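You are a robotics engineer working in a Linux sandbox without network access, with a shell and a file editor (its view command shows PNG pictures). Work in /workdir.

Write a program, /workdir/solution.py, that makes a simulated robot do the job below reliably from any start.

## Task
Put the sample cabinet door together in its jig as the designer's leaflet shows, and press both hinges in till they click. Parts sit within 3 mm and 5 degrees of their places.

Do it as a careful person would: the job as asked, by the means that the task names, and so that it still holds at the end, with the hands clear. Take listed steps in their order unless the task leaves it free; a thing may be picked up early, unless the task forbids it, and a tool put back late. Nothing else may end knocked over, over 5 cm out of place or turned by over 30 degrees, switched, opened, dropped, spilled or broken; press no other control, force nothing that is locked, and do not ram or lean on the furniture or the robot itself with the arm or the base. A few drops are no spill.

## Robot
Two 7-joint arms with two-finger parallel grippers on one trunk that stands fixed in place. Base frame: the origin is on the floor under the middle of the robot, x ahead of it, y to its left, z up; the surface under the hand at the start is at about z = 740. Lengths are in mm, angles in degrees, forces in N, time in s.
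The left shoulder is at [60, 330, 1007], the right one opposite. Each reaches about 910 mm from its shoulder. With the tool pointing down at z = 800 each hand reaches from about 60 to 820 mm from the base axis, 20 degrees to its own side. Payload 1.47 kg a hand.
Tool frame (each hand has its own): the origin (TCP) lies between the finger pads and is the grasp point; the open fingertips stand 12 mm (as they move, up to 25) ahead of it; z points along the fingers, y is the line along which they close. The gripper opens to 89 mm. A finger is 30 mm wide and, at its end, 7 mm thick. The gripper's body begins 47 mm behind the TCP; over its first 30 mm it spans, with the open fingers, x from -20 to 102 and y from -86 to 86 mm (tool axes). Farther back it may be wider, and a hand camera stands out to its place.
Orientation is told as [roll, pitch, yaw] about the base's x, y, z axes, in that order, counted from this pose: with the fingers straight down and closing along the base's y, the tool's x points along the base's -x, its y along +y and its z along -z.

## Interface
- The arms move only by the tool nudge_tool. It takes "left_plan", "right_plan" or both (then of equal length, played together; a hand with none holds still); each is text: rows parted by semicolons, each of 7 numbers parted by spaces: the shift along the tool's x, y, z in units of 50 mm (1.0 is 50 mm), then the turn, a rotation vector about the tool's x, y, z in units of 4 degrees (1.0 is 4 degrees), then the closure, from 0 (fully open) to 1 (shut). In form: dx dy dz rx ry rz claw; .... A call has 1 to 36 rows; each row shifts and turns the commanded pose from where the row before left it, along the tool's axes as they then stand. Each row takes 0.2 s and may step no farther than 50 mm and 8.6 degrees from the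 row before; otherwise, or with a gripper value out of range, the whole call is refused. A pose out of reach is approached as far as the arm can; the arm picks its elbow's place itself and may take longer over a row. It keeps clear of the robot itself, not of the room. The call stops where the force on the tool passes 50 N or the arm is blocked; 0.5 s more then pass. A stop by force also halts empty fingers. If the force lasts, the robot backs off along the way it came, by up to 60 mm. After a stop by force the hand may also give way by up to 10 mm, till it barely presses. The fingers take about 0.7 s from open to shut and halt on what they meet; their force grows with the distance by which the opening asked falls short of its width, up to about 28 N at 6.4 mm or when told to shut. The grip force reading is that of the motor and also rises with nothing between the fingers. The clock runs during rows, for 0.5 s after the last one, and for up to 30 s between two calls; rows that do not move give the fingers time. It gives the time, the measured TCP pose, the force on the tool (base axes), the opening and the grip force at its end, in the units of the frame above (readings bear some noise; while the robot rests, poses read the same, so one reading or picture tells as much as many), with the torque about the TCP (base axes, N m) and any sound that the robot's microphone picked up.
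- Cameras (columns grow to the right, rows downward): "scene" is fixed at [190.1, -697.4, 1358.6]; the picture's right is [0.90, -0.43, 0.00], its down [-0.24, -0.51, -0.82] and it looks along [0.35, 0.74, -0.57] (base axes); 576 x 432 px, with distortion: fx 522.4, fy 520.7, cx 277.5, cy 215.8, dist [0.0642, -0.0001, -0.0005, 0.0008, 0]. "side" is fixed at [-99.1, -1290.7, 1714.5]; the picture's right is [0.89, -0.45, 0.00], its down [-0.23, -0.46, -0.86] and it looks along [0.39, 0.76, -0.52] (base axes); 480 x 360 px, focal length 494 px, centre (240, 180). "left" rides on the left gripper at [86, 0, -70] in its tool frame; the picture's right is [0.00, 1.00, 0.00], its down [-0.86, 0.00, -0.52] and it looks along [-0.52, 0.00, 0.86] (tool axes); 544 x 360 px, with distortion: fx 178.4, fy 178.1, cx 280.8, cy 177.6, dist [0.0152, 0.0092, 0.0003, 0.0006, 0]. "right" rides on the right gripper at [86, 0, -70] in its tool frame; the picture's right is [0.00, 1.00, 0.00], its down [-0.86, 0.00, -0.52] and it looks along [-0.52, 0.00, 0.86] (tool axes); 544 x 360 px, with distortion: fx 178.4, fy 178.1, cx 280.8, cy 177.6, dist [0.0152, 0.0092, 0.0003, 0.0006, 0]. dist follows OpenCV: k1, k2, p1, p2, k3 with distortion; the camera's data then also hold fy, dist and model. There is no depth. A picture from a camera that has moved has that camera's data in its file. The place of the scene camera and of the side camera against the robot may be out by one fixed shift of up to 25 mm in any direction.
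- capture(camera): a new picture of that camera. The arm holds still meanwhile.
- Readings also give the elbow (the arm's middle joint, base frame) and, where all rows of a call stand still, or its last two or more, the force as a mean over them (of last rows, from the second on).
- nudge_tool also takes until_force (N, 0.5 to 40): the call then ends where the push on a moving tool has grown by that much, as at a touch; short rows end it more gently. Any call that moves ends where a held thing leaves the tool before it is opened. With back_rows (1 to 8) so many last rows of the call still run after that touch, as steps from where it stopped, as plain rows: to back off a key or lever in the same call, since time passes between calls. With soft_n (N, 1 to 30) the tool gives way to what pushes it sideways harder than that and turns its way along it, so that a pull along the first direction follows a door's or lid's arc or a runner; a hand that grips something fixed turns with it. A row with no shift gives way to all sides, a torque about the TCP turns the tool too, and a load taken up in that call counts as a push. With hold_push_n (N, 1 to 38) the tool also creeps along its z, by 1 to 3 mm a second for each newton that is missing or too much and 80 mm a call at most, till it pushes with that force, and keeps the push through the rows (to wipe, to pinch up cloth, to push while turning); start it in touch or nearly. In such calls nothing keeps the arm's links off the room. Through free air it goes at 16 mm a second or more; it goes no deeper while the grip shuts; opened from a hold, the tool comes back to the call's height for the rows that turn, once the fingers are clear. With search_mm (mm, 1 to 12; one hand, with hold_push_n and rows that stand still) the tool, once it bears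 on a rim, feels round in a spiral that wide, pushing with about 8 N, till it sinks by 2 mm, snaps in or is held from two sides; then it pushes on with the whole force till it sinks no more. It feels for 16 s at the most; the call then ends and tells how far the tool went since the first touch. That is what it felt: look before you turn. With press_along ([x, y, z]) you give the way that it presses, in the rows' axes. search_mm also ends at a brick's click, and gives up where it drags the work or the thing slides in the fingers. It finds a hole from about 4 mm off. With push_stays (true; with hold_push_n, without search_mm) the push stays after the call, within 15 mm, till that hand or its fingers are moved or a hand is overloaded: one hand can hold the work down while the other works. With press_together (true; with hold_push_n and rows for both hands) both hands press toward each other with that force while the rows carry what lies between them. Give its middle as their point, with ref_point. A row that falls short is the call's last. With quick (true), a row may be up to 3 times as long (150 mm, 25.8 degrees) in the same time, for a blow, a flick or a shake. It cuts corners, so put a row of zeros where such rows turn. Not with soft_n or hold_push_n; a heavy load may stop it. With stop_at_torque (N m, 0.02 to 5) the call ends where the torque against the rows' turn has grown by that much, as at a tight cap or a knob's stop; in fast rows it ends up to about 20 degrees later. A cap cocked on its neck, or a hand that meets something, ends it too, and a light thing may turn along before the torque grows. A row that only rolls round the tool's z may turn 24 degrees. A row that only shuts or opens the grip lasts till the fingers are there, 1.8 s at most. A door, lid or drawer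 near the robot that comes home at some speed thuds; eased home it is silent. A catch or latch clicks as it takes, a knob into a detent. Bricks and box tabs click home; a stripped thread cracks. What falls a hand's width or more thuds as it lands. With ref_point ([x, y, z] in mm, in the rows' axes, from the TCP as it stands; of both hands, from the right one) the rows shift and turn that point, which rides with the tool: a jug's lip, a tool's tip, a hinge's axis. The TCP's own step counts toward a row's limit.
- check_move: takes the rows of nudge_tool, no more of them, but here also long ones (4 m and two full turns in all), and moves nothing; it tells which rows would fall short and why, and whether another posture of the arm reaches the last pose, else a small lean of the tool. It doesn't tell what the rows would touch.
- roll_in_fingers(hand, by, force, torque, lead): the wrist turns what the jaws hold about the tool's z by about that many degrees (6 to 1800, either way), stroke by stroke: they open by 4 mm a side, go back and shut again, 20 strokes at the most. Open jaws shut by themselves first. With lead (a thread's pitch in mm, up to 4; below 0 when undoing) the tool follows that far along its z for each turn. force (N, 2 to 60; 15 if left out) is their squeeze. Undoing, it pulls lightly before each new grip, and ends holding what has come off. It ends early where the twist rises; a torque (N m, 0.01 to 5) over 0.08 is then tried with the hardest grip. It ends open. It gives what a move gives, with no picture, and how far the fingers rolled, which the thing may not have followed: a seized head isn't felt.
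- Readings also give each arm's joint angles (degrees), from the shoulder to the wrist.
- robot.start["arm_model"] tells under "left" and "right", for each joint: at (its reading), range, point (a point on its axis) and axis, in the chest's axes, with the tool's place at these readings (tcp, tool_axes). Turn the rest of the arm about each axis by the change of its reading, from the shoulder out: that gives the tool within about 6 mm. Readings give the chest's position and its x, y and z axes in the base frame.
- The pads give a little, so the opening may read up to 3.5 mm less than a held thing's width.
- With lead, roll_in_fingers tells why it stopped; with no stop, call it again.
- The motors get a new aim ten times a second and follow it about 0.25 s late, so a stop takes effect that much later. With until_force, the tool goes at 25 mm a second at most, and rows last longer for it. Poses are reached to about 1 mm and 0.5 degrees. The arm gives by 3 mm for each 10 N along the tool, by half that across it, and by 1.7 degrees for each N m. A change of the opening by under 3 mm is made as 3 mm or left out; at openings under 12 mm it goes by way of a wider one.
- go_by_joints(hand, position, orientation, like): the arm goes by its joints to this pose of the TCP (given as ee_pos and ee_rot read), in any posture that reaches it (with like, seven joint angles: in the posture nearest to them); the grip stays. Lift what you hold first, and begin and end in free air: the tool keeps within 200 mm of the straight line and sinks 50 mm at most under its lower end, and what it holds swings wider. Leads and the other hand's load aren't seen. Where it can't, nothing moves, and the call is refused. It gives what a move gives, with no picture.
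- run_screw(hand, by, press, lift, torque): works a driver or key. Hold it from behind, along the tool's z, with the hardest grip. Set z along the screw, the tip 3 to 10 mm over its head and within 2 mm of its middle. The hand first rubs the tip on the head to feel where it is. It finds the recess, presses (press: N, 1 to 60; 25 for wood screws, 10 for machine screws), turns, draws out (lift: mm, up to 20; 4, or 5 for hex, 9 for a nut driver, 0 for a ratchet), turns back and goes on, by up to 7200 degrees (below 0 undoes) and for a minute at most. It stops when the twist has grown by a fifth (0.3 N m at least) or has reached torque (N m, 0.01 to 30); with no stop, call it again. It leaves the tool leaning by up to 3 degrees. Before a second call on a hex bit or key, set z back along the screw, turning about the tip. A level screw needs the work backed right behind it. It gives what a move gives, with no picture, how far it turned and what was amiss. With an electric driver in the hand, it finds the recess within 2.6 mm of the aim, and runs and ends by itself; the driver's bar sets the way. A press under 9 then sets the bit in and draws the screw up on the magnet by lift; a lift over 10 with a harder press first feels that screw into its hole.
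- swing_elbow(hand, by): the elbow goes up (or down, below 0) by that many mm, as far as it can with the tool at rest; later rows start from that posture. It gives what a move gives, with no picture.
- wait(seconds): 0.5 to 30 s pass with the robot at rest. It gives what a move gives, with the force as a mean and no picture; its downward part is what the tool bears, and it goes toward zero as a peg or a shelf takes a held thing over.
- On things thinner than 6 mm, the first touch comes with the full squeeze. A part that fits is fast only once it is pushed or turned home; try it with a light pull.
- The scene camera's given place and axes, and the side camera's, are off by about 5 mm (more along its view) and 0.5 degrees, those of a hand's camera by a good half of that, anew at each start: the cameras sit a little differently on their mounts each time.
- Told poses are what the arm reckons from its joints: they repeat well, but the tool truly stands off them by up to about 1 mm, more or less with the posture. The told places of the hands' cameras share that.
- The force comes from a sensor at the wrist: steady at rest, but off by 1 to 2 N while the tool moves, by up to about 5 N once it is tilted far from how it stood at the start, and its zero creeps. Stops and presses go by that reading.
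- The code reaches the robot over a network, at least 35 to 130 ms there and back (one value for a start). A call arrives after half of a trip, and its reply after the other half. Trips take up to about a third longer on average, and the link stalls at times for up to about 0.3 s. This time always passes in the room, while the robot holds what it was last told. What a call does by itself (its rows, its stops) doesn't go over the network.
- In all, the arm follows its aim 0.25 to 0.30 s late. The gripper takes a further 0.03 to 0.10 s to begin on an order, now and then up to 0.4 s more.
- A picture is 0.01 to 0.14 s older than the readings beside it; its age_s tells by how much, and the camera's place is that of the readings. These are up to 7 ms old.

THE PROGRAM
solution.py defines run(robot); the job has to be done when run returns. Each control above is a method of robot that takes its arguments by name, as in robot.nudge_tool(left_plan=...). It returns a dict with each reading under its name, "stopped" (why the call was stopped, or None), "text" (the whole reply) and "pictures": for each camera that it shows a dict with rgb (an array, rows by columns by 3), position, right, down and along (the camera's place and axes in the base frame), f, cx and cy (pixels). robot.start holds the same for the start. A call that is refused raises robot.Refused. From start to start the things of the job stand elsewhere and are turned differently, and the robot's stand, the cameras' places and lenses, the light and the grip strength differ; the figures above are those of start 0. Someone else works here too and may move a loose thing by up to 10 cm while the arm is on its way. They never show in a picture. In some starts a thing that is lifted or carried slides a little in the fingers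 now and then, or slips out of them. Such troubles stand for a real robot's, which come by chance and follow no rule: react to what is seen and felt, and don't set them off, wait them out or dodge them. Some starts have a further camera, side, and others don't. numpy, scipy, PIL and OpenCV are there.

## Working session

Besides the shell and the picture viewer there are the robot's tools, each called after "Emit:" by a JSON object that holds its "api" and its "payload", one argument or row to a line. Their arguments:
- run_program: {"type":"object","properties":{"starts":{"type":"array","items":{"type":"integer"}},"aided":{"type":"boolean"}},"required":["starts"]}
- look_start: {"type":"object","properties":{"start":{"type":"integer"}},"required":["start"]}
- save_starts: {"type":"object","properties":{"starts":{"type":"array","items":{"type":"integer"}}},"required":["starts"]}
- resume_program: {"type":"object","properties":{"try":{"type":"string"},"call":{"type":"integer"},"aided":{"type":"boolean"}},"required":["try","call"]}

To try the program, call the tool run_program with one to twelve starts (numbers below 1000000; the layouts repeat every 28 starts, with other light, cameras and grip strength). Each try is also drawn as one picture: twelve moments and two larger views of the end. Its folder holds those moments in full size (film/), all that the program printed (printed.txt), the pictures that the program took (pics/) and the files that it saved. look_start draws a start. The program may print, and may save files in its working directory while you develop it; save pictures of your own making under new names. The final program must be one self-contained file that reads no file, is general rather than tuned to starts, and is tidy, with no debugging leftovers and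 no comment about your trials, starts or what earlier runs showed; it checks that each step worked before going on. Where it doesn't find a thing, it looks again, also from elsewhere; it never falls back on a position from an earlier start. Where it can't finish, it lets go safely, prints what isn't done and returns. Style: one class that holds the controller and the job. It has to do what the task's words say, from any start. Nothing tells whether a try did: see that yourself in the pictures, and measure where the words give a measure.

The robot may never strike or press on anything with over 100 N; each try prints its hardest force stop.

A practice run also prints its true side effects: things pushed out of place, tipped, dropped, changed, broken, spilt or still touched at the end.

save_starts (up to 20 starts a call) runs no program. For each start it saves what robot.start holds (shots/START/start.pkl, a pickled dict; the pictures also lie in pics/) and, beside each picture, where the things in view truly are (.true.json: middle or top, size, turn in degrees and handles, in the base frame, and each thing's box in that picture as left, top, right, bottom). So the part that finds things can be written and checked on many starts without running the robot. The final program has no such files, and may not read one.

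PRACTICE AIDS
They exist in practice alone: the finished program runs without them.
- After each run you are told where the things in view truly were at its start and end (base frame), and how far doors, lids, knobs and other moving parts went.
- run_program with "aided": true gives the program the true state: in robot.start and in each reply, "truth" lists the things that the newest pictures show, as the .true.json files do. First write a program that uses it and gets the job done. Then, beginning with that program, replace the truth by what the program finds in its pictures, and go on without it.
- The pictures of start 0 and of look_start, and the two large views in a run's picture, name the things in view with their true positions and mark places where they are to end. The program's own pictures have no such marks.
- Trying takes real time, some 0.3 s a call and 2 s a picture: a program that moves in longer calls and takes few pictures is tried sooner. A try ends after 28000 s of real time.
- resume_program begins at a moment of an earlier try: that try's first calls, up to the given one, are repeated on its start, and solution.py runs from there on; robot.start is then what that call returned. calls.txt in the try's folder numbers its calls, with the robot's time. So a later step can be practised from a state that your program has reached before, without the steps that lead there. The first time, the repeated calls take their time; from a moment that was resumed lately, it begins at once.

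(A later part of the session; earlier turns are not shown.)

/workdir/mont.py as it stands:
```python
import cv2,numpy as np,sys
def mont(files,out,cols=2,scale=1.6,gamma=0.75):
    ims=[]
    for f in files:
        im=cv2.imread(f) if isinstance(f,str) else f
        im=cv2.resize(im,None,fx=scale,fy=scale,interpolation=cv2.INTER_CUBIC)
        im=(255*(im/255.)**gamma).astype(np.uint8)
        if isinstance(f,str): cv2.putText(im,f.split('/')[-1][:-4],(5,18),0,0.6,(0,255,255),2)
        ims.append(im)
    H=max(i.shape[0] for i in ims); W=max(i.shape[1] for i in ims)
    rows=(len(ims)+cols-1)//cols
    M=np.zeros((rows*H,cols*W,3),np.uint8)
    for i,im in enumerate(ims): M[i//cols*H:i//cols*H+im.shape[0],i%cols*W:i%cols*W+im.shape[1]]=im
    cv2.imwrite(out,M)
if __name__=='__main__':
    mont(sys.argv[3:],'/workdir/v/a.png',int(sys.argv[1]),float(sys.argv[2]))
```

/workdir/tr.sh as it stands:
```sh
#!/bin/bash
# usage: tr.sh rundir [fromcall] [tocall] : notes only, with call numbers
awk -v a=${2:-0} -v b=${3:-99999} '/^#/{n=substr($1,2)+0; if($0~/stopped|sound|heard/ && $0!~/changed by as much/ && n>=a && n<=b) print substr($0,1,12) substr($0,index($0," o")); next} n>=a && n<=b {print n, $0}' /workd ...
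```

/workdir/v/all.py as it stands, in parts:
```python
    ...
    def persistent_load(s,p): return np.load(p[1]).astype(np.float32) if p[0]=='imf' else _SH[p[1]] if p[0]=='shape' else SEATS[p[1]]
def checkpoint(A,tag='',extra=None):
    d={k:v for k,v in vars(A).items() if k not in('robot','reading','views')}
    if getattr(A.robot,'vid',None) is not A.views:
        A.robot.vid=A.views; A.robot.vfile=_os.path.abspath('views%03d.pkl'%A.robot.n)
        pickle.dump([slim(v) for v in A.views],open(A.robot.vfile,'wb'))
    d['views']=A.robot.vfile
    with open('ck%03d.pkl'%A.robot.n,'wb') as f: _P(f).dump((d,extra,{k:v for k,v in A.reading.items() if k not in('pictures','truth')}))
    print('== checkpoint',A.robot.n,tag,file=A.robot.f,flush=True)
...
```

Emit:
{"api": "run_program", "payload": {
  "starts": [41,42,43,44,45,46],
  "aided": true
}}

```text
start 41: the program ran to its end; ended at 1161 s after 763 calls; force stops 0; side effects: none; picture: runs/028_start41/film.png
truly, at the start (base frame, mm): end rail middle [675.0, 25.0, 768.0], turned 32.0 degrees; middle rail middle [435.0, -348.0, 759.0], turned 152.0 degrees; end rail middle [770.0, -95.0, 760.0], turned 132.0 degrees; beadboard slat middle [485.0, 330.0, 769.0], turned -90.0 degrees; beadboard slat middle [593.0, 330.0, 769.0], turned -90.0 degrees; beadboard slat middle [755.0, 330.0, 769.0], turned -90.0 degrees; beadboard slat middle [539.0, 330.0, 769.0], turned -90.0 degrees; beadboard slat middle [647.0, 330.0, 769.0], turned -90.0 degrees; beadboard slat middle [701.0, 330.0, 769.0], turned -90.0 degrees; hinge stile middle [495.0, 20.0, 771.0], turned -89.0 degrees; barrel hinge middle [811.0, -248.0, 753.0], turned -21.0 degrees; barrel hinge middle [693.0, -106.0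, 756.0], turned -151.0 degrees; knob stile middle [600.0, 20.0, 771.0], turned -90.0 degrees; door kit board middle [625.0, 20.0, 756.0], turned -90.0 degrees
truly, at the end (base frame, mm): end rail middle [616.0, -159.0, 847.0], turned 90.0 degrees; middle rail middle [616.0, 19.0, 847.0], turned 90.0 degrees; end rail middle [616.0, 196.0, 847.0], turned -90.0 degrees; beadboard slat middle [616.0, 108.0, 846.0], turned -90.0 degrees; beadboard slat middle [615.0, 108.0, 806.0], turned -90.0 degrees; beadboard slat middle [616.0, 107.0, 886.0], turned -90.0 degrees; beadboard slat middle [616.0, -70.0, 886.0], turned -90.0 degrees; beadboard slat middle [616.0, -71.0, 846.0], turned -90.0 degrees; beadboard slat middle [616.0, -69.0, 806.0], turned -90.0 degrees; hinge stile middle [616.0, 19.0, 923.0], turned -90.0 degrees; barrel hinge middle [616.0, -111.0, 947.0], turned 36.0 degrees; barrel hinge middle [616.0, 149.0, 947.0], turned -169.0 degrees
truly, parts that move: drink can ring pull turns from 0 (shut) to 100 (open) degrees: -0 at the start, -0 to -0 on the way, -0 at the end
The door is assembled.

start 42: the program ran to its end; ended at 1365 s after 936 calls; force stops 0; side effects: none; picture: runs/028_start42/film.png
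truly, at the start (base frame, mm): end rail middle [448.0, -182.0, 760.0], turned -170.0 degrees; middle rail middle [803.0, -170.0, 760.0], turned -155.0 degrees; end rail middle [665.0, -273.0, 760.0], turned 175.0 degrees; beadboard slat middle [485.0, 280.0, 769.0], turned -90.0 degrees; beadboard slat middle [593.0, 280.0, 769.0], turned -90.0 degrees; beadboard slat middle [755.0, 280.0, 769.0], turned -90.0 degrees; beadboard slat middle [539.0, 280.0, 769.0], turned -90.0 degrees; beadboard slat middle [647.0, 280.0, 769.0], turned -90.0 degrees; beadboard slat middle [701.0, 280.0, 769.0], turned -90.0 degrees; hinge stile middle [495.0, -30.0, 771.0], turned -89.0 degrees; barrel hinge middle [725.0, -392.0, 756.0], turned 47.0 degrees; barrel hinge middle [577.0, -410.0, 756.0], turned 34.0 degrees; knob stile middle [600.0, -30.0, 771.0], turned -90.0 degrees; door kit board middle [625.0, -30.0, 756.0], turned -90.0 degrees
truly, at the end (base frame, mm): end rail middle [616.0, -208.0, 847.0], turned 90.0 degrees; middle rail middle [616.0, -30.0, 847.0], turned 90.0 degrees; end rail middle [616.0, 147.0, 847.0], turned -90.0 degrees; beadboard slat middle [616.0, 58.0, 846.0], turned -90.0 degrees; beadboard slat middle [616.0, 58.0, 806.0], turned -90.0 degrees; beadboard slat middle [616.0, 58.0, 886.0], turned -90.0 degrees; beadboard slat middle [615.0, -119.0, 846.0], turned 90.0 degrees; beadboard slat middle [615.0, -118.0, 886.0], turned 90.0 degrees; beadboard slat middle [615.0, -118.0, 806.0], turned -90.0 degrees; hinge stile middle [616.0, -30.0, 923.0], turned -90.0 degrees; barrel hinge middle [616.0, 100.0, 947.0], turned 168.0 degrees; barrel hinge middle [616.0, -160.0, 947.0], turned -169.0 degrees
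truly, parts that move: drink can ring pull turns from 0 (shut) to 100 (open) degrees: -0 at the start, -0 to -0 on the way, -0 at the end
The door is assembled.

start 43: the program ran to its end; ended at 1071 s after 670 calls; force stops 0; side effects: none; picture: runs/028_start43/film.png
truly, at the start (base frame, mm): end rail middle [334.0, -108.0, 758.0], turned 156.0 degrees; middle rail middle [558.0, -286.0, 760.0], turned 170.0 degrees; end rail middle [329.0, 61.0, 757.0], turned 17.0 degrees; beadboard slat middle [385.0, 380.0, 769.0], turned -90.0 degrees; beadboard slat middle [493.0, 380.0, 769.0], turned -90.0 degrees; beadboard slat middle [655.0, 380.0, 769.0], turned -90.0 degrees; beadboard slat middle [439.0, 380.0, 769.0], turned -90.0 degrees; beadboard slat middle [547.0, 380.0, 769.0], turned -90.0 degrees; beadboard slat middle [601.0, 380.0, 769.0], turned -90.0 degrees; hinge stile middle [395.0, 70.0, 771.0], turned -89.0 degrees; barrel hinge middle [649.0, -84.0, 756.0], turned 116.0 degrees; barrel hinge middle [573.0, -146.0, 756.0], turned 89.0 degrees; knob stile middle [500.0, 70.0, 771.0], turned -90.0 degrees; door kit board middle [525.0, 70.0, 756.0], turned -90.0 degrees; door leaflet middle [850.0, 35.0, 873.0], turned -90.0 degrees
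truly, at the end (base frame, mm): end rail middle [515.0, -108.0, 847.0], turned 90.0 degrees; middle rail middle [516.0, 69.0, 847.0], turned 90.0 degrees; end rail middle [515.0, 247.0, 847.0], turned -90.0 degrees; beadboard slat middle [515.0, 158.0, 846.0], turned -90.0 degrees; beadboard slat middle [515.0, 159.0, 886.0], turned 90.0 degrees; beadboard slat middle [515.0, 157.0, 806.0], turned -90.0 degrees; beadboard slat middle [515.0, -19.0, 886.0], turned -90.0 degrees; beadboard slat middle [515.0, -20.0, 806.0], turned -90.0 degrees; beadboard slat middle [515.0, -19.0, 846.0], turned -90.0 degrees; hinge stile middle [516.0, 70.0, 923.0], turned -90.0 degrees; barrel hinge middle [516.0, -60.0, 947.0], turned -169.0 degrees; barrel hinge middle [516.0, 200.0, 947.0], turned 169.0 degrees; drink can middle [548.0, -570.0, 968.0], turned -120.0 degrees
The door is assembled.

start 44: the program ran to its end; ended at 1554 s after 1004 calls; force stops 0; side effects: none; picture: runs/028_start44/film.png
truly, at the start (base frame, mm): end rail middle [396.0, -359.0, 751.0], turned 155.0 degrees; middle rail middle [474.0, -287.0, 773.0], turned 58.0 degrees; end rail middle [768.0, -334.0, 760.0], turned 118.0 degrees; beadboard slat middle [485.0, 280.0, 769.0], turned -90.0 degrees; beadboard slat middle [593.0, 280.0, 769.0], turned -90.0 degrees; beadboard slat middle [755.0, 280.0, 769.0], turned -90.0 degrees; beadboard slat middle [539.0, 280.0, 769.0], turned -90.0 degrees; beadboard slat middle [647.0, 280.0, 769.0], turned -90.0 degrees; beadboard slat middle [701.0, 280.0, 769.0], turned -90.0 degrees; hinge stile middle [507.0, -5.0, 771.0], turned 81.0 degrees; barrel hinge middle [720.0, -191.0, 756.0], turned 62.0 degrees; barrel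 hinge middle [476.0, -371.0, 756.0], turned 72.0 degrees; knob stile middle [600.0, -30.0, 771.0], turned -90.0 degrees; door kit board middle [625.0, -30.0, 756.0], turned -90.0 degrees
truly, at the end (base frame, mm): end rail middle [615.0, 148.0, 847.0], turned -90.0 degrees; middle rail middle [615.0, -29.0, 847.0], turned 90.0 degrees; end rail middle [616.0, -207.0, 847.0], turned 90.0 degrees; beadboard slat middle [616.0, 60.0, 886.0], turned -90.0 degrees; beadboard slat middle [615.0, 60.0, 806.0], turned -90.0 degrees; beadboard slat middle [615.0, 60.0, 846.0], turned -90.0 degrees; beadboard slat middle [615.0, -117.0, 846.0], turned -90.0 degrees; beadboard slat middle [615.0, -118.0, 806.0], turned -90.0 degrees; beadboard slat middle [616.0, -119.0, 886.0], turned -90.0 degrees; hinge stile middle [616.0, -29.0, 923.0], turned 90.0 degrees; barrel hinge middle [616.0, 101.0, 947.0], turned 169.0 degrees; barrel hinge middle [616.0, -159.0, 947.0], turned 169.0 degrees
truly, parts that move: drink can ring pull turns from 0 (shut) to 100 (open) degrees: -0 at the start, -0 to -0 on the way, -0 at the end
The door is assembled.

start 45: the program ran to its end; ended at 1310 s after 794 calls; force stops 0; side effects: none; picture: runs/028_start45/film.png
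truly, at the start (base frame, mm): end rail middle [512.0, -323.0, 760.0], turned 101.0 degrees; middle rail middle [757.0, -102.0, 768.0], turned 140.0 degrees; end rail middle [786.0, -326.0, 760.0], turned 102.0 degrees; beadboard slat middle [535.0, 330.0, 769.0], turned -90.0 degrees; beadboard slat middle [643.0, 330.0, 769.0], turned -90.0 degrees; beadboard slat middle [805.0, 330.0, 769.0], turned -90.0 degrees; beadboard slat middle [589.0, 330.0, 769.0], turned -90.0 degrees; beadboard slat middle [697.0, 330.0, 769.0], turned -90.0 degrees; beadboard slat middle [751.0, 330.0, 769.0], turned -90.0 degrees; hinge stile middle [545.0, 20.0, 771.0], turned -89.0 degrees; barrel hinge middle [757.0, -140.0, 756.0], turned -14.0 degrees; barrel hinge middle [587.0, -285.0, 756.0], turned 179.0 degrees; knob stile middle [650.0, 20.0, 771.0], turned -90.0 degrees
truly, at the end (base frame, mm): end rail middle [666.0, -157.0, 847.0], turned 90.0 degrees; middle rail middle [665.0, 20.0, 847.0], turned -90.0 degrees; end rail middle [665.0, 198.0, 847.0], turned -90.0 degrees; beadboard slat middle [666.0, 108.0, 886.0], turned 90.0 degrees; beadboard slat middle [665.0, 110.0, 806.0], turned -90.0 degrees; beadboard slat middle [665.0, 109.0, 846.0], turned -90.0 degrees; beadboard slat middle [665.0, -69.0, 806.0], turned 90.0 degrees; beadboard slat middle [666.0, -70.0, 886.0], turned -90.0 degrees; beadboard slat middle [665.0, -70.0, 846.0], turned 90.0 degrees; hinge stile middle [665.0, 20.0, 923.0], turned -90.0 degrees; barrel hinge middle [665.0, -110.0, 947.0], turned 169.0 degrees; barrel hinge middle [665.0, 150.0, 947.0], turned -123.0 degrees
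truly, parts that move: drink can ring pull turns from 0 (shut) to 100 (open) degrees: -0 at the start, -0 to -0 on the way, -0 at the end
The door is assembled.

start 46: the program ran to its end; ended at 1364 s after 805 calls; force stops 0; side effects: none; picture: runs/028_start46/film.png
truly, at the start (base frame, mm): end rail middle [435.0, -175.0, 795.0], turned -96.0 degrees; middle rail middle [571.0, -221.0, 760.0], turned 163.0 degrees; end rail middle [666.0, -413.0, 756.0], turned -148.0 degrees; beadboard slat middle [385.0, 330.0, 769.0], turned -90.0 degrees; beadboard slat middle [493.0, 330.0, 769.0], turned -90.0 degrees; beadboard slat middle [655.0, 330.0, 769.0], turned -90.0 degrees; beadboard slat middle [439.0, 330.0, 769.0], turned -90.0 degrees; beadboard slat middle [547.0, 330.0, 769.0], turned -90.0 degrees; beadboard slat middle [601.0, 330.0, 769.0], turned -90.0 degrees; hinge stile middle [395.0, 20.0, 771.0], turned -89.0 degrees; barrel hinge middle [475.0, -263.0, 756.0], turned -164.0 degrees; barrel hinge middle [610.0, -397.0, 747.0], turned 140.0 degrees; knob stile middle [500.0, 20.0, 771.0], turned -90.0 degrees; door kit board middle [525.0, 20.0, 756.0], turned -90.0 degrees
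truly, at the end (base frame, mm): end rail middle [515.0, 197.0, 847.0], turned -90.0 degrees; middle rail middle [516.0, 19.0, 847.0], turned 90.0 degrees; end rail middle [516.0, -158.0, 847.0], turned 90.0 degrees; beadboard slat middle [515.0, 108.0, 886.0], turned -90.0 degrees; beadboard slat middle [515.0, 107.0, 806.0], turned -90.0 degrees; beadboard slat middle [516.0, 108.0, 846.0], turned -90.0 degrees; beadboard slat middle [516.0, -69.0, 886.0], turned -90.0 degrees; beadboard slat middle [516.0, -69.0, 846.0], turned -90.0 degrees; beadboard slat middle [516.0, -70.0, 806.0], turned -90.0 degrees; hinge stile middle [515.0, 20.0, 923.0], turned -90.0 degrees; barrel hinge middle [516.0, -110.0, 947.0], turned -170.0 degrees; barrel hinge middle [515.0, 150.0, 947.0], turned 101.0 degrees; drink can ring pull middle [553.0, -623.0, 1024.0], turned to -0.0 degrees (shut 0.0, open 100.0)
truly, parts that move: drink can ring pull turns from 0 (shut) to 100 (open) degrees: -0 at the start, -0 to -0 on the way, -0 at the end
The door is assembled.
```

```bash
cd /workdir && cat > sb.sh <<'E'
#!/bin/bash
# usage: sb.sh runprefix : one line per setback with its last notes
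for d in /workdir/runs/$1*; do echo "== ${d##*/}"; W=400 ./tr.sh ${d##*/} | python3 -c "
import sys,re
L=[l.strip() for l in sys.stdin]; plan=''
for i,l in enumerate(L):
    w=l.split()
    if len(w)>1 and w[1]=='plan': plan=' '.join(w[2:]).split('[')[0]
    if 'SETBACK' in l:
        prev=[x for x in L[max(0,i-4):i] if 'checkpoint' not in x and ' left inf' not in x and not re.match(r'\d+ (plan|early)',x)][-${2:-2}:]
        print(w[0],plan,'|',' | '.join(re.sub(r'; the commanded.*|stopped in row \d+ \(\w+ hand\)|^#?\d+ (t\S+)?','',x)[:${3:-75}] for x in prev))
    elif re.search('FALSE|ERROR|shove|refused',l) or ('stocked' in l and 'stocked 12' not in l): print('   ',l[:120])
    elif 'grooves' in l and min(abs(float(x)) for x in re.findall(r'-?[\d.]+',l)[1:])<1.5: print('   ',l)
"; done
E
chmod +x sb.sh; ./sb.sh 028
```

```text
== 028_start41
300 left slat the teal slat of row 3 1.98  | pick 0 0.97 [-0.79 1.03 0.29] -0.17 | INJECT drop slat [140. 312. 80.]
    340 -- refused go_by_joints it found no way there; nothing moved
463 right hinge the right hinge 5.37  | grip2 0.93 [-2.22 0.14 2.36 0.01 0.59 0. ] T[0.4 -0.7 -3.7] tilt 2/0 | sight 0.93 147 [-0.1 0.03 0.35] 0.17
583 right hinge the right hinge 5.81  | grip1 1.05 [-0.99 -0.05 0.82 -0. 7.07 0. ] T[-0.6 1.6 -2.2] tilt 3/7 | sight 1.00 87 [0.32 -0.94 0.29] -0.03
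642 right hinge the right hinge 6.24  | pick 0 0.95 [-0.68 0.66 -0.26] -0.25 | INJECT drop hinge [193. -256. 74.]
== 028_start42
172 right rail the right end rail 8.50  | feel 11.40 17.77 [-2.4 0.2 11. ] [-4. 0.38] False | left 17.77
    250 shove rail [-0. -55. 0.] right
253  | grooves [5.25 -3.25] | shove rail [-0. -55. 0.] right
382 left slat the cream slat of row 1 7.62  | pick 0 0.93 [0.11 -0.02 0.3 ] 0.06 | INJECT drop slat [87. 126. 150.]
503 left slat the cream slat of row 2 3.25  | INJECT drop slat [77. 98. 169.] |  o22.1 heard: thud
689 left slat the cream slat of row 3 12.20  | feel 13.36 15.53 [-0.7 -0.1 3.3] [-4. 2.38] False | left 15.53
== 028_start43
243 left slat the teal slat of row 2 1.65  | INJECT drop slat [32. 275. 202.] |  o21.8 heard: thud
299 left slat the cream slat of row 2 1.70  | pick 0 0.92 [0.11 -0.81 0.75] -0.06 | INJECT drop slat [85. 309. 80.]
434 left slat the teal slat of row 3 14.57  | pick 40.00 0.85 [1. -0.46 -0.82] -0.34 | pick 0 0.88 [0.65 -0.16 0.31] -0.36
496 left slat the teal slat of row 3 9.85  | grip1 0.70 [-0.54 0.26 0.2 0.04 0.09 0.24] T[0.3 -0.1 -0.1] tilt 4/0 | sight 0.50 53 [0.19 -0.73 -0.1 ] -0.02
== 028_start44
53 right rail the middle rail 2.30  | INJECT drop rail [-92. -161. 125.] |  n o59.1 heard: thud
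    84 FALSE slat [485. 280. 765.] 3.71
    102 -- refused go_by_joints it found no way there; nothing moved
153 right rail the left end rail 2.61  | INJECT drop rail [40. 125. 177.] |  o59.1 heard: thud
    190 FALSE slat [485. 280. 765.] 4.21
267 right rail the left end rail 2.99  | left 0.44 | seated 0.27
    715 -- refused go_by_joints it found no way there; nothing moved
720 right hinge the right hinge 3.03  | left 6.49 | -- refused go_by_joints it found no way there; nothing moved
803 right hinge the right hinge 5.83  | grip2 0.47 [-0.04 0.04 5.36 0. -0.33 -0. ] T[0.9 -2.7 -6.6] tilt 180/0 | sight 0.97 116 [-0.62 2.79 0.43] 0.05
913 right hinge the right hinge 2.99  | feel -0.80 5.58 [-0.2 -0.5 9.3] [0. 0.] False | left 5.58
== 028_start45
    30 stocked 11 12s
129 right rail the middle rail 4.44  | pick 0 0.97 [-0.18 -0.13 0.28] -0.02 | INJECT drop rail [8. -0. 120.]
213 left slat the teal slat of row 1 5.04  | INJECT drop slat [-137. 182. 181.] |  o22.1 heard: thud
    484 shove slat [-15. -25.98 0. ] left
487 left slat the teal slat of row 3 34.96  | shove slat [-15. -25.98 0. ] left
== 028_start46
100 right rail the right end rail 2.40  | pick 0 0.92 [0.79 0.17 0.33] -0.03 | INJECT drop rail [151. -432. 67.]
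244 left slat the teal slat of row 1 4.92  | pick 0 0.92 [1. -0.08 -1.18] -0.16 | INJECT drop slat [141. 307. 80.]
536 right hinge the right hinge 8.18  | grip1 0.49 [-0.4 0.18 -0.69 -0.02 -1.76 -0. ] T[0.8 -0.9 1.2] tilt 1/2 | sight 0.96 152 [0.41 -0.06 0.39] 0.13
600 right hinge the right hinge 7.19  | grip2 0.76 [-0.85 0.05 -0.99 -0. 0.33 0. ] T[-0.1 0.2 0.7] tilt 1/1 | sight 0.95 156 [0.07 -0.11 0.39] 0.16
649 right hinge the right hinge 6.12  | pick 40.00 0.99 [-0.18 -0.3 0. ] 0.12 | pick 0 0.49 [-0.18 -0.3 0. ] 0.12
```

```bash
cd /workdir && seg(){ awk -v a=$2 -v b=$3 '/^#/{n=substr($1,2)+0} n>=a && n<=b' runs/$1/trace.txt | sed 's/ M\[[^]]*\]//; s/; the commanded.*//; s/  */ /g' | cut -c1-${4:-170}; }; seg 028_start41 433 466; echo; seg 028_start41 565 586
```

```text
#433 t653/753 go_by right p[763.3, -159.0, 1176.7] F[-0.9, -0.1, 0.1] o88.8 [ 16 17 -3 84 2 30 117] dq 2
#434 t655/754 go_by right p[755.7, -179.9, 831.4] F[-0.2, 0.0, 0.0] o88.8 [ 15 43 -3 85 -1 32 134] dq 2
#435 capture right
 > examine 1 0.99 [0. 1.26]
#436 t657/756 go_by right p[764.7, -158.0, 1175.0] F[-1.1, -0.5, 0.7] o88.8 [ 18 18 -4 84 2 29 117] dq 0
#437 t659/757 go_by right p[569.1, -202.7, 1181.6] F[-0.2, 0.1, 0.1] o88.8 [ 16 -9 -2 100 1 64 88] dq 0
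#438 t661/758 go_by right p[331.0, -259.7, 1160.3] F[0.1, 0.4, 0.0] o88.8 [ 13 -35 1 116 0 98 59] dq 1
#439 t662/759 go_by left p[330.1, 259.9, 1159.8] F[0.2, -0.2, 0.1] o88.8 [ 13 -35 1 116 0 99 59] dq 0
#440 t664/761 go_by right p[606.9, -210.5, 1067.5] F[0.3, 0.3, -0.3] o88.8 [12 8 1 94 -1 69 96] dq 1
#441 t666/762 go_by right p[789.5, -187.4, 833.4] F[-0.5, 0.1, -0.1] o88.8 [ 14 50 -3 73 0 38 132] dq 2
#442 capture right
 > examine 1 0.99 [0. 2.26]
 > plan right hinge the right hinge 5.37 [3.07 1.6 0.7 ] 8 14.00 [ 0.64 -0. -0.77 -20.11 -0. 19.2 ] [0. 2.26]
#443 t668/764 nudge right p[789.6, -187.4, 833.6] F[-0.3, 0.2, 0.1] o26.0
#444 t670/766 go_by right p[778.0, -256.4, 854.8] F[-0.2, 0.2, -0.2] o26.0 [ 28 48 -32 80 38 42 150] dq 1
#445 capture right
 > pick 40.00 1.00 [-0.61 0.06 -0.73] 0.17
#446 t673/768 nudge right {'until_force': 6} p[791.1, -252.7, 816.0] F[-0.2, -0.3, -0.1] o26.0
#447 capture right
 > pick 0 1.00 [-0.96 0. -0.02] 0.22
#448 t677/771 nudge right {'until_force': 6} p[804.5, -250.9, 779.7] F[-0.2, 0.3, -0.1] o26.0
#449 t678/772 nudge right p[804.6, -250.8, 779.6] F[-0.5, 0.2, 0.0] o14.0
#450 t681/776 nudge right {'until_force': 12} p[803.4, -251.1, 839.7] F[-0.3, 0.1, -0.1] o14.0
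#451 t682/777 go_by right p[762.3, -274.7, 884.4] F[-0.4, 0.2, -0.7] o14.0 [ 13 42 -11 74 7 52 135] dq 1
#452 t685/780 go_by right p[595.3, -110.8, 1012.1] F[-0.9, -0.1, 0.0] o14.0 [ 25 0 -1 124 -41 24 57] dq 2
#453 capture right
 > grip1 0.97 [-2.42 0. -5. 0. 3.47 0. ] T[ 1. -0.2 4.1] tilt 2/3
#454 t687/783 go_by left p[528.9, 124.3, 1146.4] F[0.3, 0.0, 0.2] o88.8 [ 19 -8 3 103 5 66 101] dq 1
#455 t689/785 go_by left p[668.7, -25.6, 1092.2] F[0.4, 0.2, -0.4] o88.8 [ 25 18 6 91 7 32 144] dq 2
#456 capture left
#457 t690/787 go_by left p[528.2, 123.9, 1146.0] F[0.0, -0.1, 0.4] o88.8 [ 19 -8 3 103 4 65 125] dq 1
#458 t692/789 go_by left p[329.6, 260.3, 1160.4] F[0.7, -0.2, 0.1] o88.8 [ 14 -35 0 116 0 99 104] dq 1
 > grip2 0.93 [-2.22 0.14 2.36 0.01 0.59 0. ] T[ 0.4 -0.7 -3.7] tilt 2/0
 > sight 0.93 147 [-0.1 0.03 0.35] 0.17
 > left inf
#459 t695/793 go_by right p[762.3, -274.2, 884.6] F[-0.1, 0.2, -0.7] o14.0 [ 14 43 -13 74 8 52 135] dq 3
#460 t696/795 go_by right p[804.8, -250.0, 840.4] F[-0.5, -0.2, -0.2] o14.0 [ 25 55 -31 69 39 45 151] dq 1
#461 t704/803 nudge right {'until_force': 3} p[804.7, -251.0, 779.3] F[0.0, 0.0, 0.2] o14.0 stopped in row 33 (right hand): the force on the tool changed by as much as wa
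#462 t705/805 nudge right p[803.7, -250.5, 779.3] F[-0.2, -0.1, 0.1] o25.6
#463 t706/806 nudge right p[790.1, -254.1, 816.5] F[-0.4, -0.1, -0.2] o25.6
 > SETBACK
#464 t709/808 nudge right p[790.1, -253.7, 904.3] F[-0.5, -0.1, -0.1] o25.6
#465 t710/808 nudge right p[790.2, -253.7, 904.2] F[-0.3, 0.2, -0.2] o88.4
#466 t715/812 go_by right p[793.3, -18.1, 1079.1] F[-0.7, -0.3, 0.2] o88.4 [ 29 43 -12 52 13 48 -65] dq 2

#565 t862/974 nudge right p[289.7, -299.6, 1179.7] F[-0.1, 0.4, 0.0] o36.8
#566 t865/977 go_by right p[546.0, -276.5, 1129.1] F[-0.1, 0.5, -0.3] o36.8 [ 9 -9 1 105 -9 70 -24] dq 1
#567 t869/979 go_by right p[748.4, -316.6, 988.7] F[-0.7, 0.1, -0.1] o36.8 [ -10 23 14 95 -12 33 -155] dq 2
#568 t870/981 go_by right p[772.1, -248.4, 841.6] F[-0.6, 0.1, -0.3] o36.8 [ -5 41 13 94 -34 18 -148] dq 1
#569 capture right
 > pick 40.00 1.00 [-0.82 0.41 0.73] -0.80
#570 t873/983 nudge right {'until_force': 6} p[792.2, -247.8, 807.5] F[-0.7, 0.3, -0.3] o36.8
#571 capture right
 > pick 0 1.00 [-0.34 0.24 0.49] -1.78
#572 t875/986 nudge right {'until_force': 6} p[813.2, -248.0, 772.7] F[-0.9, 0.1, 0.0] o36.8
#573 t876/987 nudge right p[813.3, -248.4, 773.1] F[-0.7, -0.1, 0.1] o14.0
#574 t880/991 nudge right {'until_force': 12} p[813.3, -248.3, 833.7] F[-0.9, -0.2, -0.6] o14.0
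#575 t881/994 go_by right p[738.1, -228.2, 933.0] F[0.1, 0.3, -0.4] o14.0 [ -4 33 15 83 -4 49 -116] dq 3
#576 t883/996 go_by right p[615.2, -128.3, 1060.3] F[0.5, 0.1, 0.3] o14.0 [ 0 17 11 86 28 73 -87] dq 1
#577 t884/998 go_by right p[615.6, -128.2, 1000.7] F[0.3, 0.1, 0.5] o14.0 [ 0 18 11 94 29 65 -91] dq 1
#578 capture right
 > grip1 1.05 [-0.99 -0.05 0.82 -0. 7.07 0. ] T[-0.6 1.6 -2.2] tilt 3/7
 > sight 1.00 87 [ 0.32 -0.94 0.29] -0.03
 > left inf
#579 t887/1002 go_by right p[790.7, -262.1, 1051.6] F[-0.6, -0.1, -0.6] o13.6 [ -3 30 13 74 -14 46 -157] dq 1
#580 t888/1004 go_by right p[812.8, -248.6, 833.9] F[-0.5, 0.0, -0.2] o13.6 [ -3 49 13 80 -32 23 -149] dq 1
#581 t895/1013 nudge right {'until_force': 3} p[813.4, -248.6, 772.9] F[-0.3, 0.2, 0.5] o13.6 stopped in row 33 (right hand): the force on the tool changed by as much as 
#582 t896/1014 nudge right p[813.3, -248.7, 772.7] F[-0.4, 0.0, 0.2] o25.6
#583 t898/1015 nudge right p[814.1, -248.6, 820.9] F[-1.0, -0.2, -0.1] o25.6
 > SETBACK
#584 t900/1018 nudge right p[814.5, -249.0, 908.5] F[-0.7, 0.0, -0.3] o25.6
#585 t902/1019 nudge right p[814.6, -248.8, 908.6] F[-0.6, 0.0, -0.1] o88.8
#586 t903/1020 go_by right p[792.9, -341.8, 1040.5] F[-0.5, 0.2, -0.1] o88.8 [ -2 34 4 68 -10 53 -134] dq 1
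```

```bash
cd /workdir && cat > seg.sh <<'E'
#!/bin/bash
awk -v a=$2 -v b=$3 '/^#/{n=substr($1,2)+0} n>=a && n<=b' /workdir/runs/$1/trace.txt | grep -v "capture\|checkpoint" | sed 's/ M\[[^]]*\]//; s/; the commanded.*//; s/  */ /g; s/ t[0-9]*\/[0-9]*//; s/stopped in row [0-9]* ([a-z]* hand): the force on the tool changed.*/STOP/; s/{.until_force.: \([0-9.]*\)}/u\1/' | cut -c1-${4:-150}
E
chmod +x seg.sh; W=130 ./tr.sh 028_start42 110 290 | grep -v "checkpoint\|stock \|jig moved"; grep "> press" runs/028_start41/trace.txt | head -12
```

```text
111 feel 16.00 16.12 [0.3 -0.1 0.4] [0. 0.] False
112 feel 13.70 16.00 [-0.9 -0.1 4.8] [0. 0.] False
113 feel 11.40 15.93 [-0.8 -0.2 8.1] [-0.31 0. ] False
114 feel 11.40 15.93 [-0.9 -0.1 8. ] [-0.59 0. ] False
115 feel 11.40 15.93 [-0.9 -0.1 8. ] [-0.91 0. ] False
117 grip1 0.83 [0.02 0. -0.16 0.01 0.18 -0.13] T[0.5 0.1 0.8] tilt 0/1
119 feel 13.93 16.09 [-1.4 0. 3.9] [-1.22 0. ] False
120 feel 11.63 16.02 [-2.4 0.2 8.1] [-1.71 0. ] False
121 feel 11.63 16.01 [-0.3 0. 7. ] [-2.51 0. ] False
123 grip1 0.84 [0. -0.02 -0.05 0.04 -0.02 -0.14] T[0.1 0.1 0.8] tilt 0/0
125 feel 14.01 17.75 [-2.6 0.1 8.3] [-2.51 0. ] False
126 feel 14.01 17.75 [-2.1 0. 7.8] [-3.31 0. ] False
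127 feel 14.01 17.73 [-1. -0.1 7.4] [-4. 0.] False
129 grip1 0.86 [-0.06 -0. 0.03 0.04 -0.15 -0.12] T[1.1 -0.7 1.1] tilt 0/0
131 feel 15.73 17.40 [-1.2 0.2 3.9] [-4. 0.] False
132 feel 13.43 17.48 [-2.1 0.3 7.6] [-4. 0.] False
133 feel 13.43 17.38 [-1.9 0.2 7.5] [-4. 0.] False
134 feel 13.43 17.38 [-1.9 0.3 7.3] [-4. 0.] False
136 grip1 0.86 [0. -0.02 0. 0.03 -0.01 -0.12] T[0.5 0.2 0.6] tilt 0/0
142 grip2 0.71 [-0.49 0.33 -0.97 0.09 0.11 -0.32] T[1.1 0. 0.2] tilt 0/0
144 feel 15.38 19.11 [-0.2 -0.3 5.4] [-4. 0.] False
145 feel 13.08 19.11 [-2.4 -0.1 9.3] [-4. 0.] False
146 feel 13.08 19.11 [-2.3 0. 9.4] [-4. 0.] False
147 feel 13.08 19.11 [-2.2 0. 9.3] [-4. 0.] False
149 grip1 0.85 [0.57 0.06 1.37 0.06 -0.22 -0.11] T[0.4 -0.7 0.6] tilt 0/0
151 feel 17.11 17.80 [0.1 0.1 -0.3] [-4. 0.] False
152 feel 14.81 15.88 [0.7 0.3 1.3] [-4. 0.] False
153 feel 12.51 15.72 [-0.6 0.4 4.7] [-4. 0.] False
154 feel 10.21 15.70 [-2.5 0.5 10.1] [-4. 0.] False
155 feel 10.21 15.70 [-2.7 0.4 10.1] [-4. 0.] False
156 feel 10.21 15.70 [-2.7 0.4 10.1] [-4. 0.] False
158 grip1 0.88 [0.1 0.02 -0.01 -0. 0.04 -0.12] T[0.5 -0.7 0.4] tilt 0/0
160 feel 13.70 17.87 [-0.1 1.1 6.2] [-4. 0.] False
161 feel 11.40 17.87 [-2.6 0.1 10.9] [-4. 0.38] False
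162 feel 11.40 17.87 [-2.5 0.2 10.9] [-4. 0.38] False
163 feel 11.40 17.77 [-2.4 0.2 11. ] [-4. 0.38] False
163 left 17.77
172 SETBACK
204 in seat the left end rail 0.07
204 in seat the right end rail 0.14
204 stocked 12 1s
204 early rail 18.27 18.27
204 plan left rail the right end rail 7.38 [3.49 3.28 0.6 ] 0 45.00 [1. 0. 0. -23.42 0. -17.83] [19.84 -15.51]
209 pick 40.00 0.94 [-0.07 -0.1 0.39] 0.05
211 pick 0 0.93 [-0.17 -0.06 0.03] 0.02
220 grip1 0.86 [-0.64 -0.15 0.73 -0.05 -0.91 -0.01] T[0.2 0.6 1.2] tilt 0/1
220 sight 0.97 167 [-0.18 -0.12 -0.08] 0.01
222 grip1 0.87 [0.46 0.05 -0.12 -0.1 0.79 -0.06] T[0.4 0.2 0.2] tilt 1/1
222 sight 0.95 352 [-0.23 -0.08 -0.22] 0.04
224 feel 16.00 16.06 [0.1 -0.1 0.2] [0. 0.] False
225 feel 13.70 13.56 [0.2 0.4 -0.2] [0. 0.] False
226 feel 11.40 11.26 [0.2 0.5 0.1] [0. 0.] False
227 feel 8 8.06 [-0.2 1. 0.7] [0. 0.] False
228 feel 5.70 5.96 [0.3 0.7 0.4] [0. 0.35] False
229 feel 3.40 3.66 [0.4 0.3 0. ] [0. 0.35] False
230 feel 1.10 1.36 [-0.1 0.7 0.7] [0. 0.35] False
231 feel -1.20 0.36 [-0.5 0.4 2.2] [0. 0.35] False
232 feel -3.50 0.26 [-1.7 1.4 5.4] [0. 0.35] False
232 left 0.26
235 seated 0.72
244 examine 1 0.81 [1.25 -3.25]
247 examine -1 0.82 [5.25 -3.25]
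247 grooves [5.25 -3.25]
247 plan
250 shove rail [-0. -55. 0.] right
253 SETBACK
285 in seat the left end rail 0.03
285 stocked 12 2s
   > press 12.33 12.46 [0. 0. 0.]
   > press 9.33 9.16 [0.  0.1 0.2]
   > press 6.33 6.16 [-0.2 -0.2  0. ]
   > press 3.33 4.06 [-0.2  0.1 -0.1]
   > press 0.33 1.96 [-0.1  0.1  1.6]
   > press -2.67 1.86 [-0.3  1.1  6.1]
   > press -5.67 1.76 [-0.5  0.4  9.6]
   > press -8.67 1.56 [-1.2  0.5 13.2]
   > press -11.67 1.46 [-1.4  1.4 16.9]
   > press -14.67 1.56 [-1.9  1.7 20.3]
   > press -17.67 0.46 [-1.9  1.5 23.2]
   > pressed 0.46
```

```bash
cd /workdir && W=200 ./tr.sh 028_start42 80 111 | grep -v "checkpoint\|stock \|jig moved"; ./seg.sh 028_start42 106 117 | grep "^#"; ls runs/028_start42/n1[0-6]*jpg; python3 mont.py 2 0.6 runs/028_start42/n109_sight.jpg runs/028_start42/n117_grip1.jpg runs/028_start42/n142_grip2.jpg runs/028_start42/n158_grip1.jpg
```

```text
80 feel 3.40 2.45 [0.5 -0.4 0.3] [0.39 0. ] False
81 feel 1.10 0.95 [0.1 -0.3 0.3] [0.39 0. ] False
82 feel -1.20 -0.01 [-0.5 -0.6 2.4] [0.39 0. ] False
83 feel -3.50 -0.08 [-1.5 -1.5 6.1] [0.39 0. ] False
83 left -0.08
86 seated 0.61
91 examine -1 0.78 [2.5 0.5]
94 examine 1 0.78 [2.5 2.5]
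94 grooves [2.5 2.5]
94 plan right rail the right end rail 8.50 [3.59 3.75 1.16] 0 45.00 [0.98 0. 0.17 -23.06 0. -30.82] [3.84 0. ]
97 pick 40.00 0.93 [-0.31 -0.24 0.18] 0.00
99 pick 0 0.91 [-0.31 -0.18 0.27] -0.05
107 grip1 0.86 [-0.59 -0.16 0.76 -0.31 -1.34 -0.08] T[0.4 -0.5 1.2] tilt 1/1
107 sight 0.96 251 [-0.97 0.53 -0.59] -0.01
109 grip1 0.85 [0.03 -0.04 0.04 -0.06 0.13 -0.13] T[1. -0. 0.5] tilt 0/0
109 sight 0.96 504 [-0.89 0.35 -0.63] 0.00
111 feel 16.00 16.12 [0.3 -0.1 0.4] [0. 0.] False
#106 go_by right p[591.1, -207.5, 926.4] F[-1.5, 0.5, -0.9] o45.1 [ 56 36 -34 146 23 -69 17] dq 2
#108 nudge right u6 p[590.8, -207.4, 905.6] F[-1.5, 0.4, -0.3] o45.1
#110 nudge right u6 p[590.6, -207.5, 899.8] F[-1.5, 0.3, -0.2] o45.1
#111 nudge right u14.0 p[590.8, -207.4, 894.2] F[-1.2, 0.2, 0.2] o45.1
#112 nudge right u14.0 p[590.8, -207.3, 894.0] F[-2.4, 0.2, 4.6] o45.1
#113 nudge right u14.0 p[590.3, -207.4, 893.8] F[-2.3, 0.1, 7.9] o45.1
#114 nudge right u14.0 p[590.3, -207.4, 893.8] F[-2.4, 0.2, 7.8] o45.1
#115 nudge right u14.0 p[590.3, -207.3, 893.8] F[-2.4, 0.2, 7.8] o45.1
#116 nudge right p[590.1, -207.5, 896.0] F[-1.5, 0.0, -0.2] o45.1
runs/028_start42/n107_grip1.jpg
runs/028_start42/n107_sight.jpg
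runs/028_start42/n109_grip1.jpg
runs/028_start42/n109_sight.jpg
runs/028_start42/n117_grip1.jpg
runs/028_start42/n123_grip1.jpg
runs/028_start42/n129_grip1.jpg
runs/028_start42/n136_grip1.jpg
runs/028_start42/n142_grip2.jpg
runs/028_start42/n149_grip1.jpg
runs/028_start42/n158_grip1.jpg
```

View /workdir/v/a.png

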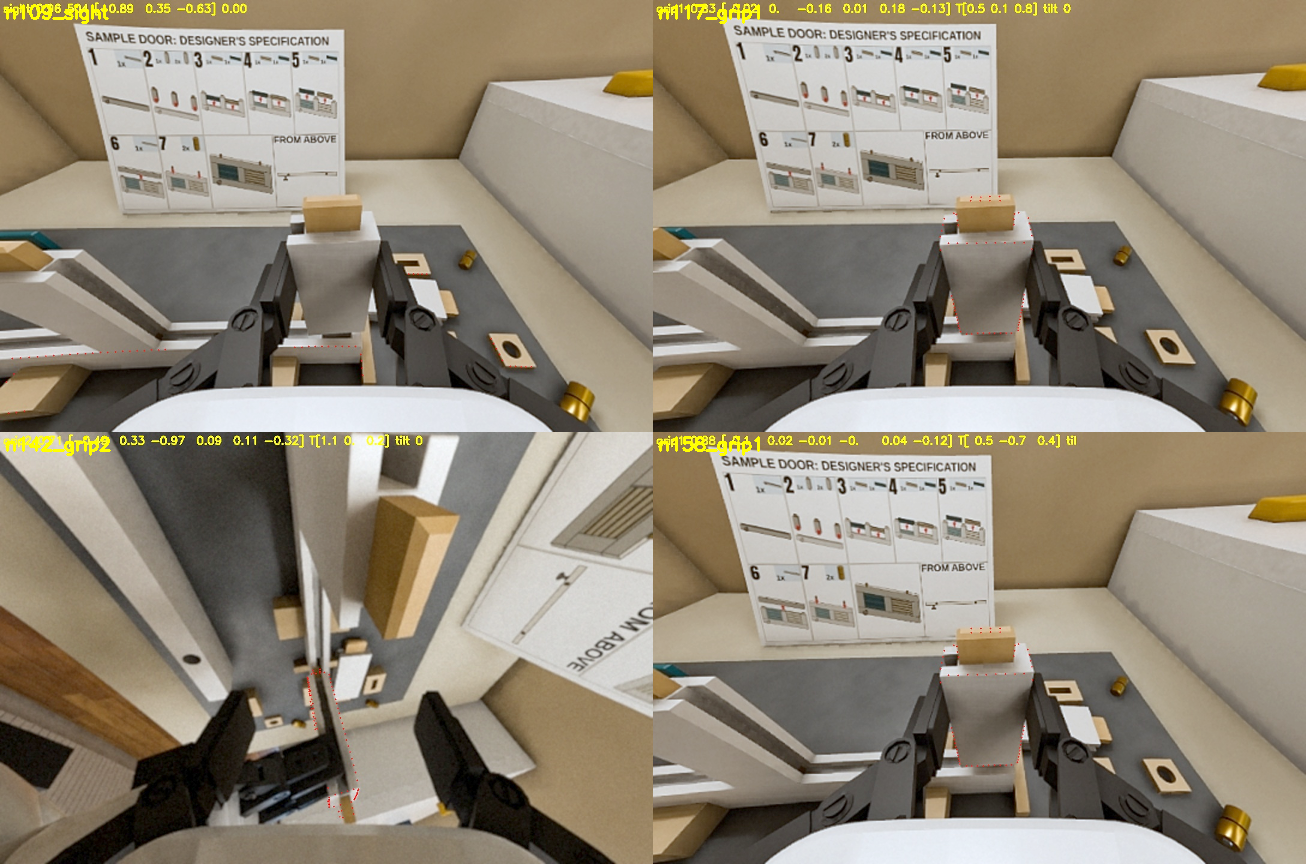

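```bash
cd /workdir && W=120 ./tr.sh 028_start42 590 690 | grep -v "checkpoint\|stock \|jig moved" | awk 'NR<32 || /grip2|left /'
```

```text
590 grip1 0.42 [0.01 -2.29 -0.03 -0.01 0. -0.03] T[0.3 2.2 -0.5] tilt 1/0
590 sight 0.80 133 [-0.4 -1.34 0.35] 0.04
592 feel 33.00 34.35 [0. 0.8 1.5] [0. 0.] False
593 feel 30.70 30.75 [0.4 0.1 -0.1] [0. 0.28] False
594 feel 28.40 28.15 [0.1 0.2 -0.3] [0. 0.28] False
595 feel 8 8.15 [0. 0. 0.] [0. 0.28] False
596 feel 5.70 5.75 [0.2 0.1 -0.2] [0. 0.28] False
597 feel 3.40 3.05 [0.1 0.2 0. ] [0. 0.28] False
598 feel 1.10 1.25 [0.3 0. 0. ] [0. 0.28] False
599 feel -1.20 0.45 [0. 0.6 2.5] [0. 0.28] False
600 feel -3.50 0.06 [0.1 1. 4.6] [0. 0.28] False
600 left 0.06
603 seated 0.93
603 plan left slat the cream slat of row 3 12.20 [2.1 2.12 7.98] 20 40.00 [1. -0. 0. -21.99 0. 0. ] [-1. -1.]
607 pick 40.00 0.98 [0.4 0.05 -1.98] -0.21
609 pick 0 0.96 [0.76 -0.11 -1.77] -0.20
617 grip1 0.92 [1.4 -1. 0.2 0.37 0.03 -1.17] T[-2.1 -0.8 -0.3] tilt 178/1
617 sight 0.73 49 [0.23 -0.55 0.01] 0.02
619 grip1 0.89 [0.04 -0.08 -0.02 0.1 0.04 0.01] T[-2.2 -0.9 -0.4] tilt 178/0
619 sight 0.74 113 [0.01 -0.62 0.21] 0.04
621 feel 13.00 14.44 [-0.5 0.5 1.8] [0. 0.] False
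622 feel 10.70 14.02 [-1.3 1. 4.5] [0. 0.] False
623 feel 10.70 13.82 [-0.5 0.3 4.4] [-0.45 0.35] False
625 grip1 0.90 [0.02 0.02 0. -0.03 0.04 -0.11] T[-2.1 -0.1 -0.2] tilt 178/1
627 feel 11.82 13.85 [-0.8 1. 2.9] [-0.45 0.35] False
628 feel 9.52 13.42 [-1.4 1.3 5.4] [-0.73 0.7 ] False
629 feel 9.52 13.19 [-0.1 0.4 3.9] [-1.22 1.15] False
631 grip1 0.91 [-0.07 0.12 0.02 -0.04 0.05 -0.03] T[-1.9 -1. 0.6] tilt 178/1
633 feel 11.19 14.97 [-0.9 0.2 5.5] [-1.22 1.15] False
634 feel 11.19 14.97 [-1. 0.3 5.4] [-1.54 1.15] False
635 feel 11.19 14.97 [-0.8 0.1 5.4] [-1.89 1.15] False
682 left 15.53
```

```bash
cd /workdir && W=150 ./tr.sh 028_start43 425 434 | tail -4; ./seg.sh 028_start43 429 435 | grep "^#";  W=150 ./tr.sh 028_start43 468 496 | grep -v "checkpoint\|stock \|jig moved"; W=150 ./tr.sh 028_start44 235 267 | grep -v "checkpoint\|stock \|jig moved"
```

```text
429 pick 40.00 0.85 [1. -0.46 -0.82] -0.34
431 pick 0 0.88 [0.65 -0.16 0.31] -0.36
434 left inf
434 SETBACK
#430 nudge left u6 p[527.0, 349.0, 826.7] F[0.4, 0.6, 0.9] o81.5
#432 nudge left u6 p[526.6, 349.1, 787.4] F[0.3, 0.9, 0.7] o81.5
#433 nudge left p[531.0, 349.4, 795.0] F[1.9, -0.1, 12.1] o0.0
#434 nudge left p[530.7, 349.6, 795.0] F[0.6, 0.3, 0.8] o81.5
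#435 nudge left p[424.6, 349.7, 889.2] F[0.4, 0.5, 0.8] o81.5
474 in seat the teal slat of row 3 0.11
474 stocked 12 3s
474 plan left slat the teal slat of row 3 9.85 [2.83 0.09 6.93] 20 40.00 [0.94 -0.34 0. -20.54 -16.13 0. ] [1. 1.]
478 pick 40.00 0.89 [-0.88 -1.93 -2.14] 0.81
480 pick 0 0.90 [-0.9 -1.48 -1.91] 0.68
489 grip1 0.75 [-0.92 0.69 0.15 0.07 0.06 -0.12] T[-0.7 -0.2 -0.1] tilt 4/0
489 sight 0.65 31 [-0.11 -1.25 -0.1 ] -0.10
491 grip1 0.70 [-0.54 0.26 0.2 0.04 0.09 0.24] T[0.3 -0.1 -0.1] tilt 4/0
491 sight 0.50 53 [0.19 -0.73 -0.1 ] -0.02
492 left inf
496 SETBACK
236 examine 1 0.85 [-0.24 1.44]
236 plan right rail the left end rail 2.99 [2.21 0.19 0.58] 0 45.00 [1. 0. 0. -18.02 0. -17.83] [-0.24 1.44]
242 pick 40.00 0.94 [1.16 1.83 2.74] -0.07
244 pick 0 0.93 [0.94 2.01 3. ] 0.00
252 grip1 0.92 [-0.65 -0.01 1.18 0.17 -1.72 -0. ] T[2.3 -3. -1.1] tilt 0/2
252 sight 0.96 127 [-2.13 2.94 -0.02] 0.27
254 grip1 0.96 [1.17 0.08 -0.3 0.01 1.4 -0.01] T[1.7 -2.1 0.3] tilt 1/1
254 sight 0.95 226 [-2.21 2.95 -0. ] 0.28
256 feel 16.00 16.10 [0. 0.2 0.3] [0. 0.] False
257 feel 13.70 13.90 [0. 0.1 0.4] [0. 0.] False
258 feel 11.40 11.60 [-0.2 0.3 0.2] [0. 0.] False
259 feel 8 8.10 [-0.3 0.3 0.2] [0. 0.] False
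260 feel 5.70 6.20 [-0.2 0. 0. ] [0. 0.] False
261 feel 3.40 3.80 [-0.3 0. 0.2] [0. 0.] False
262 feel 1.10 1.20 [0. 0.1 0.1] [0. 0.] False
263 feel -1.20 0.40 [-0.2 -0.3 2. ] [0. 0.] False
264 feel -3.50 0.44 [-1.5 -1.4 5.7] [0. 0.] False
264 left 0.44
267 seated 0.27
267 SETBACK
```

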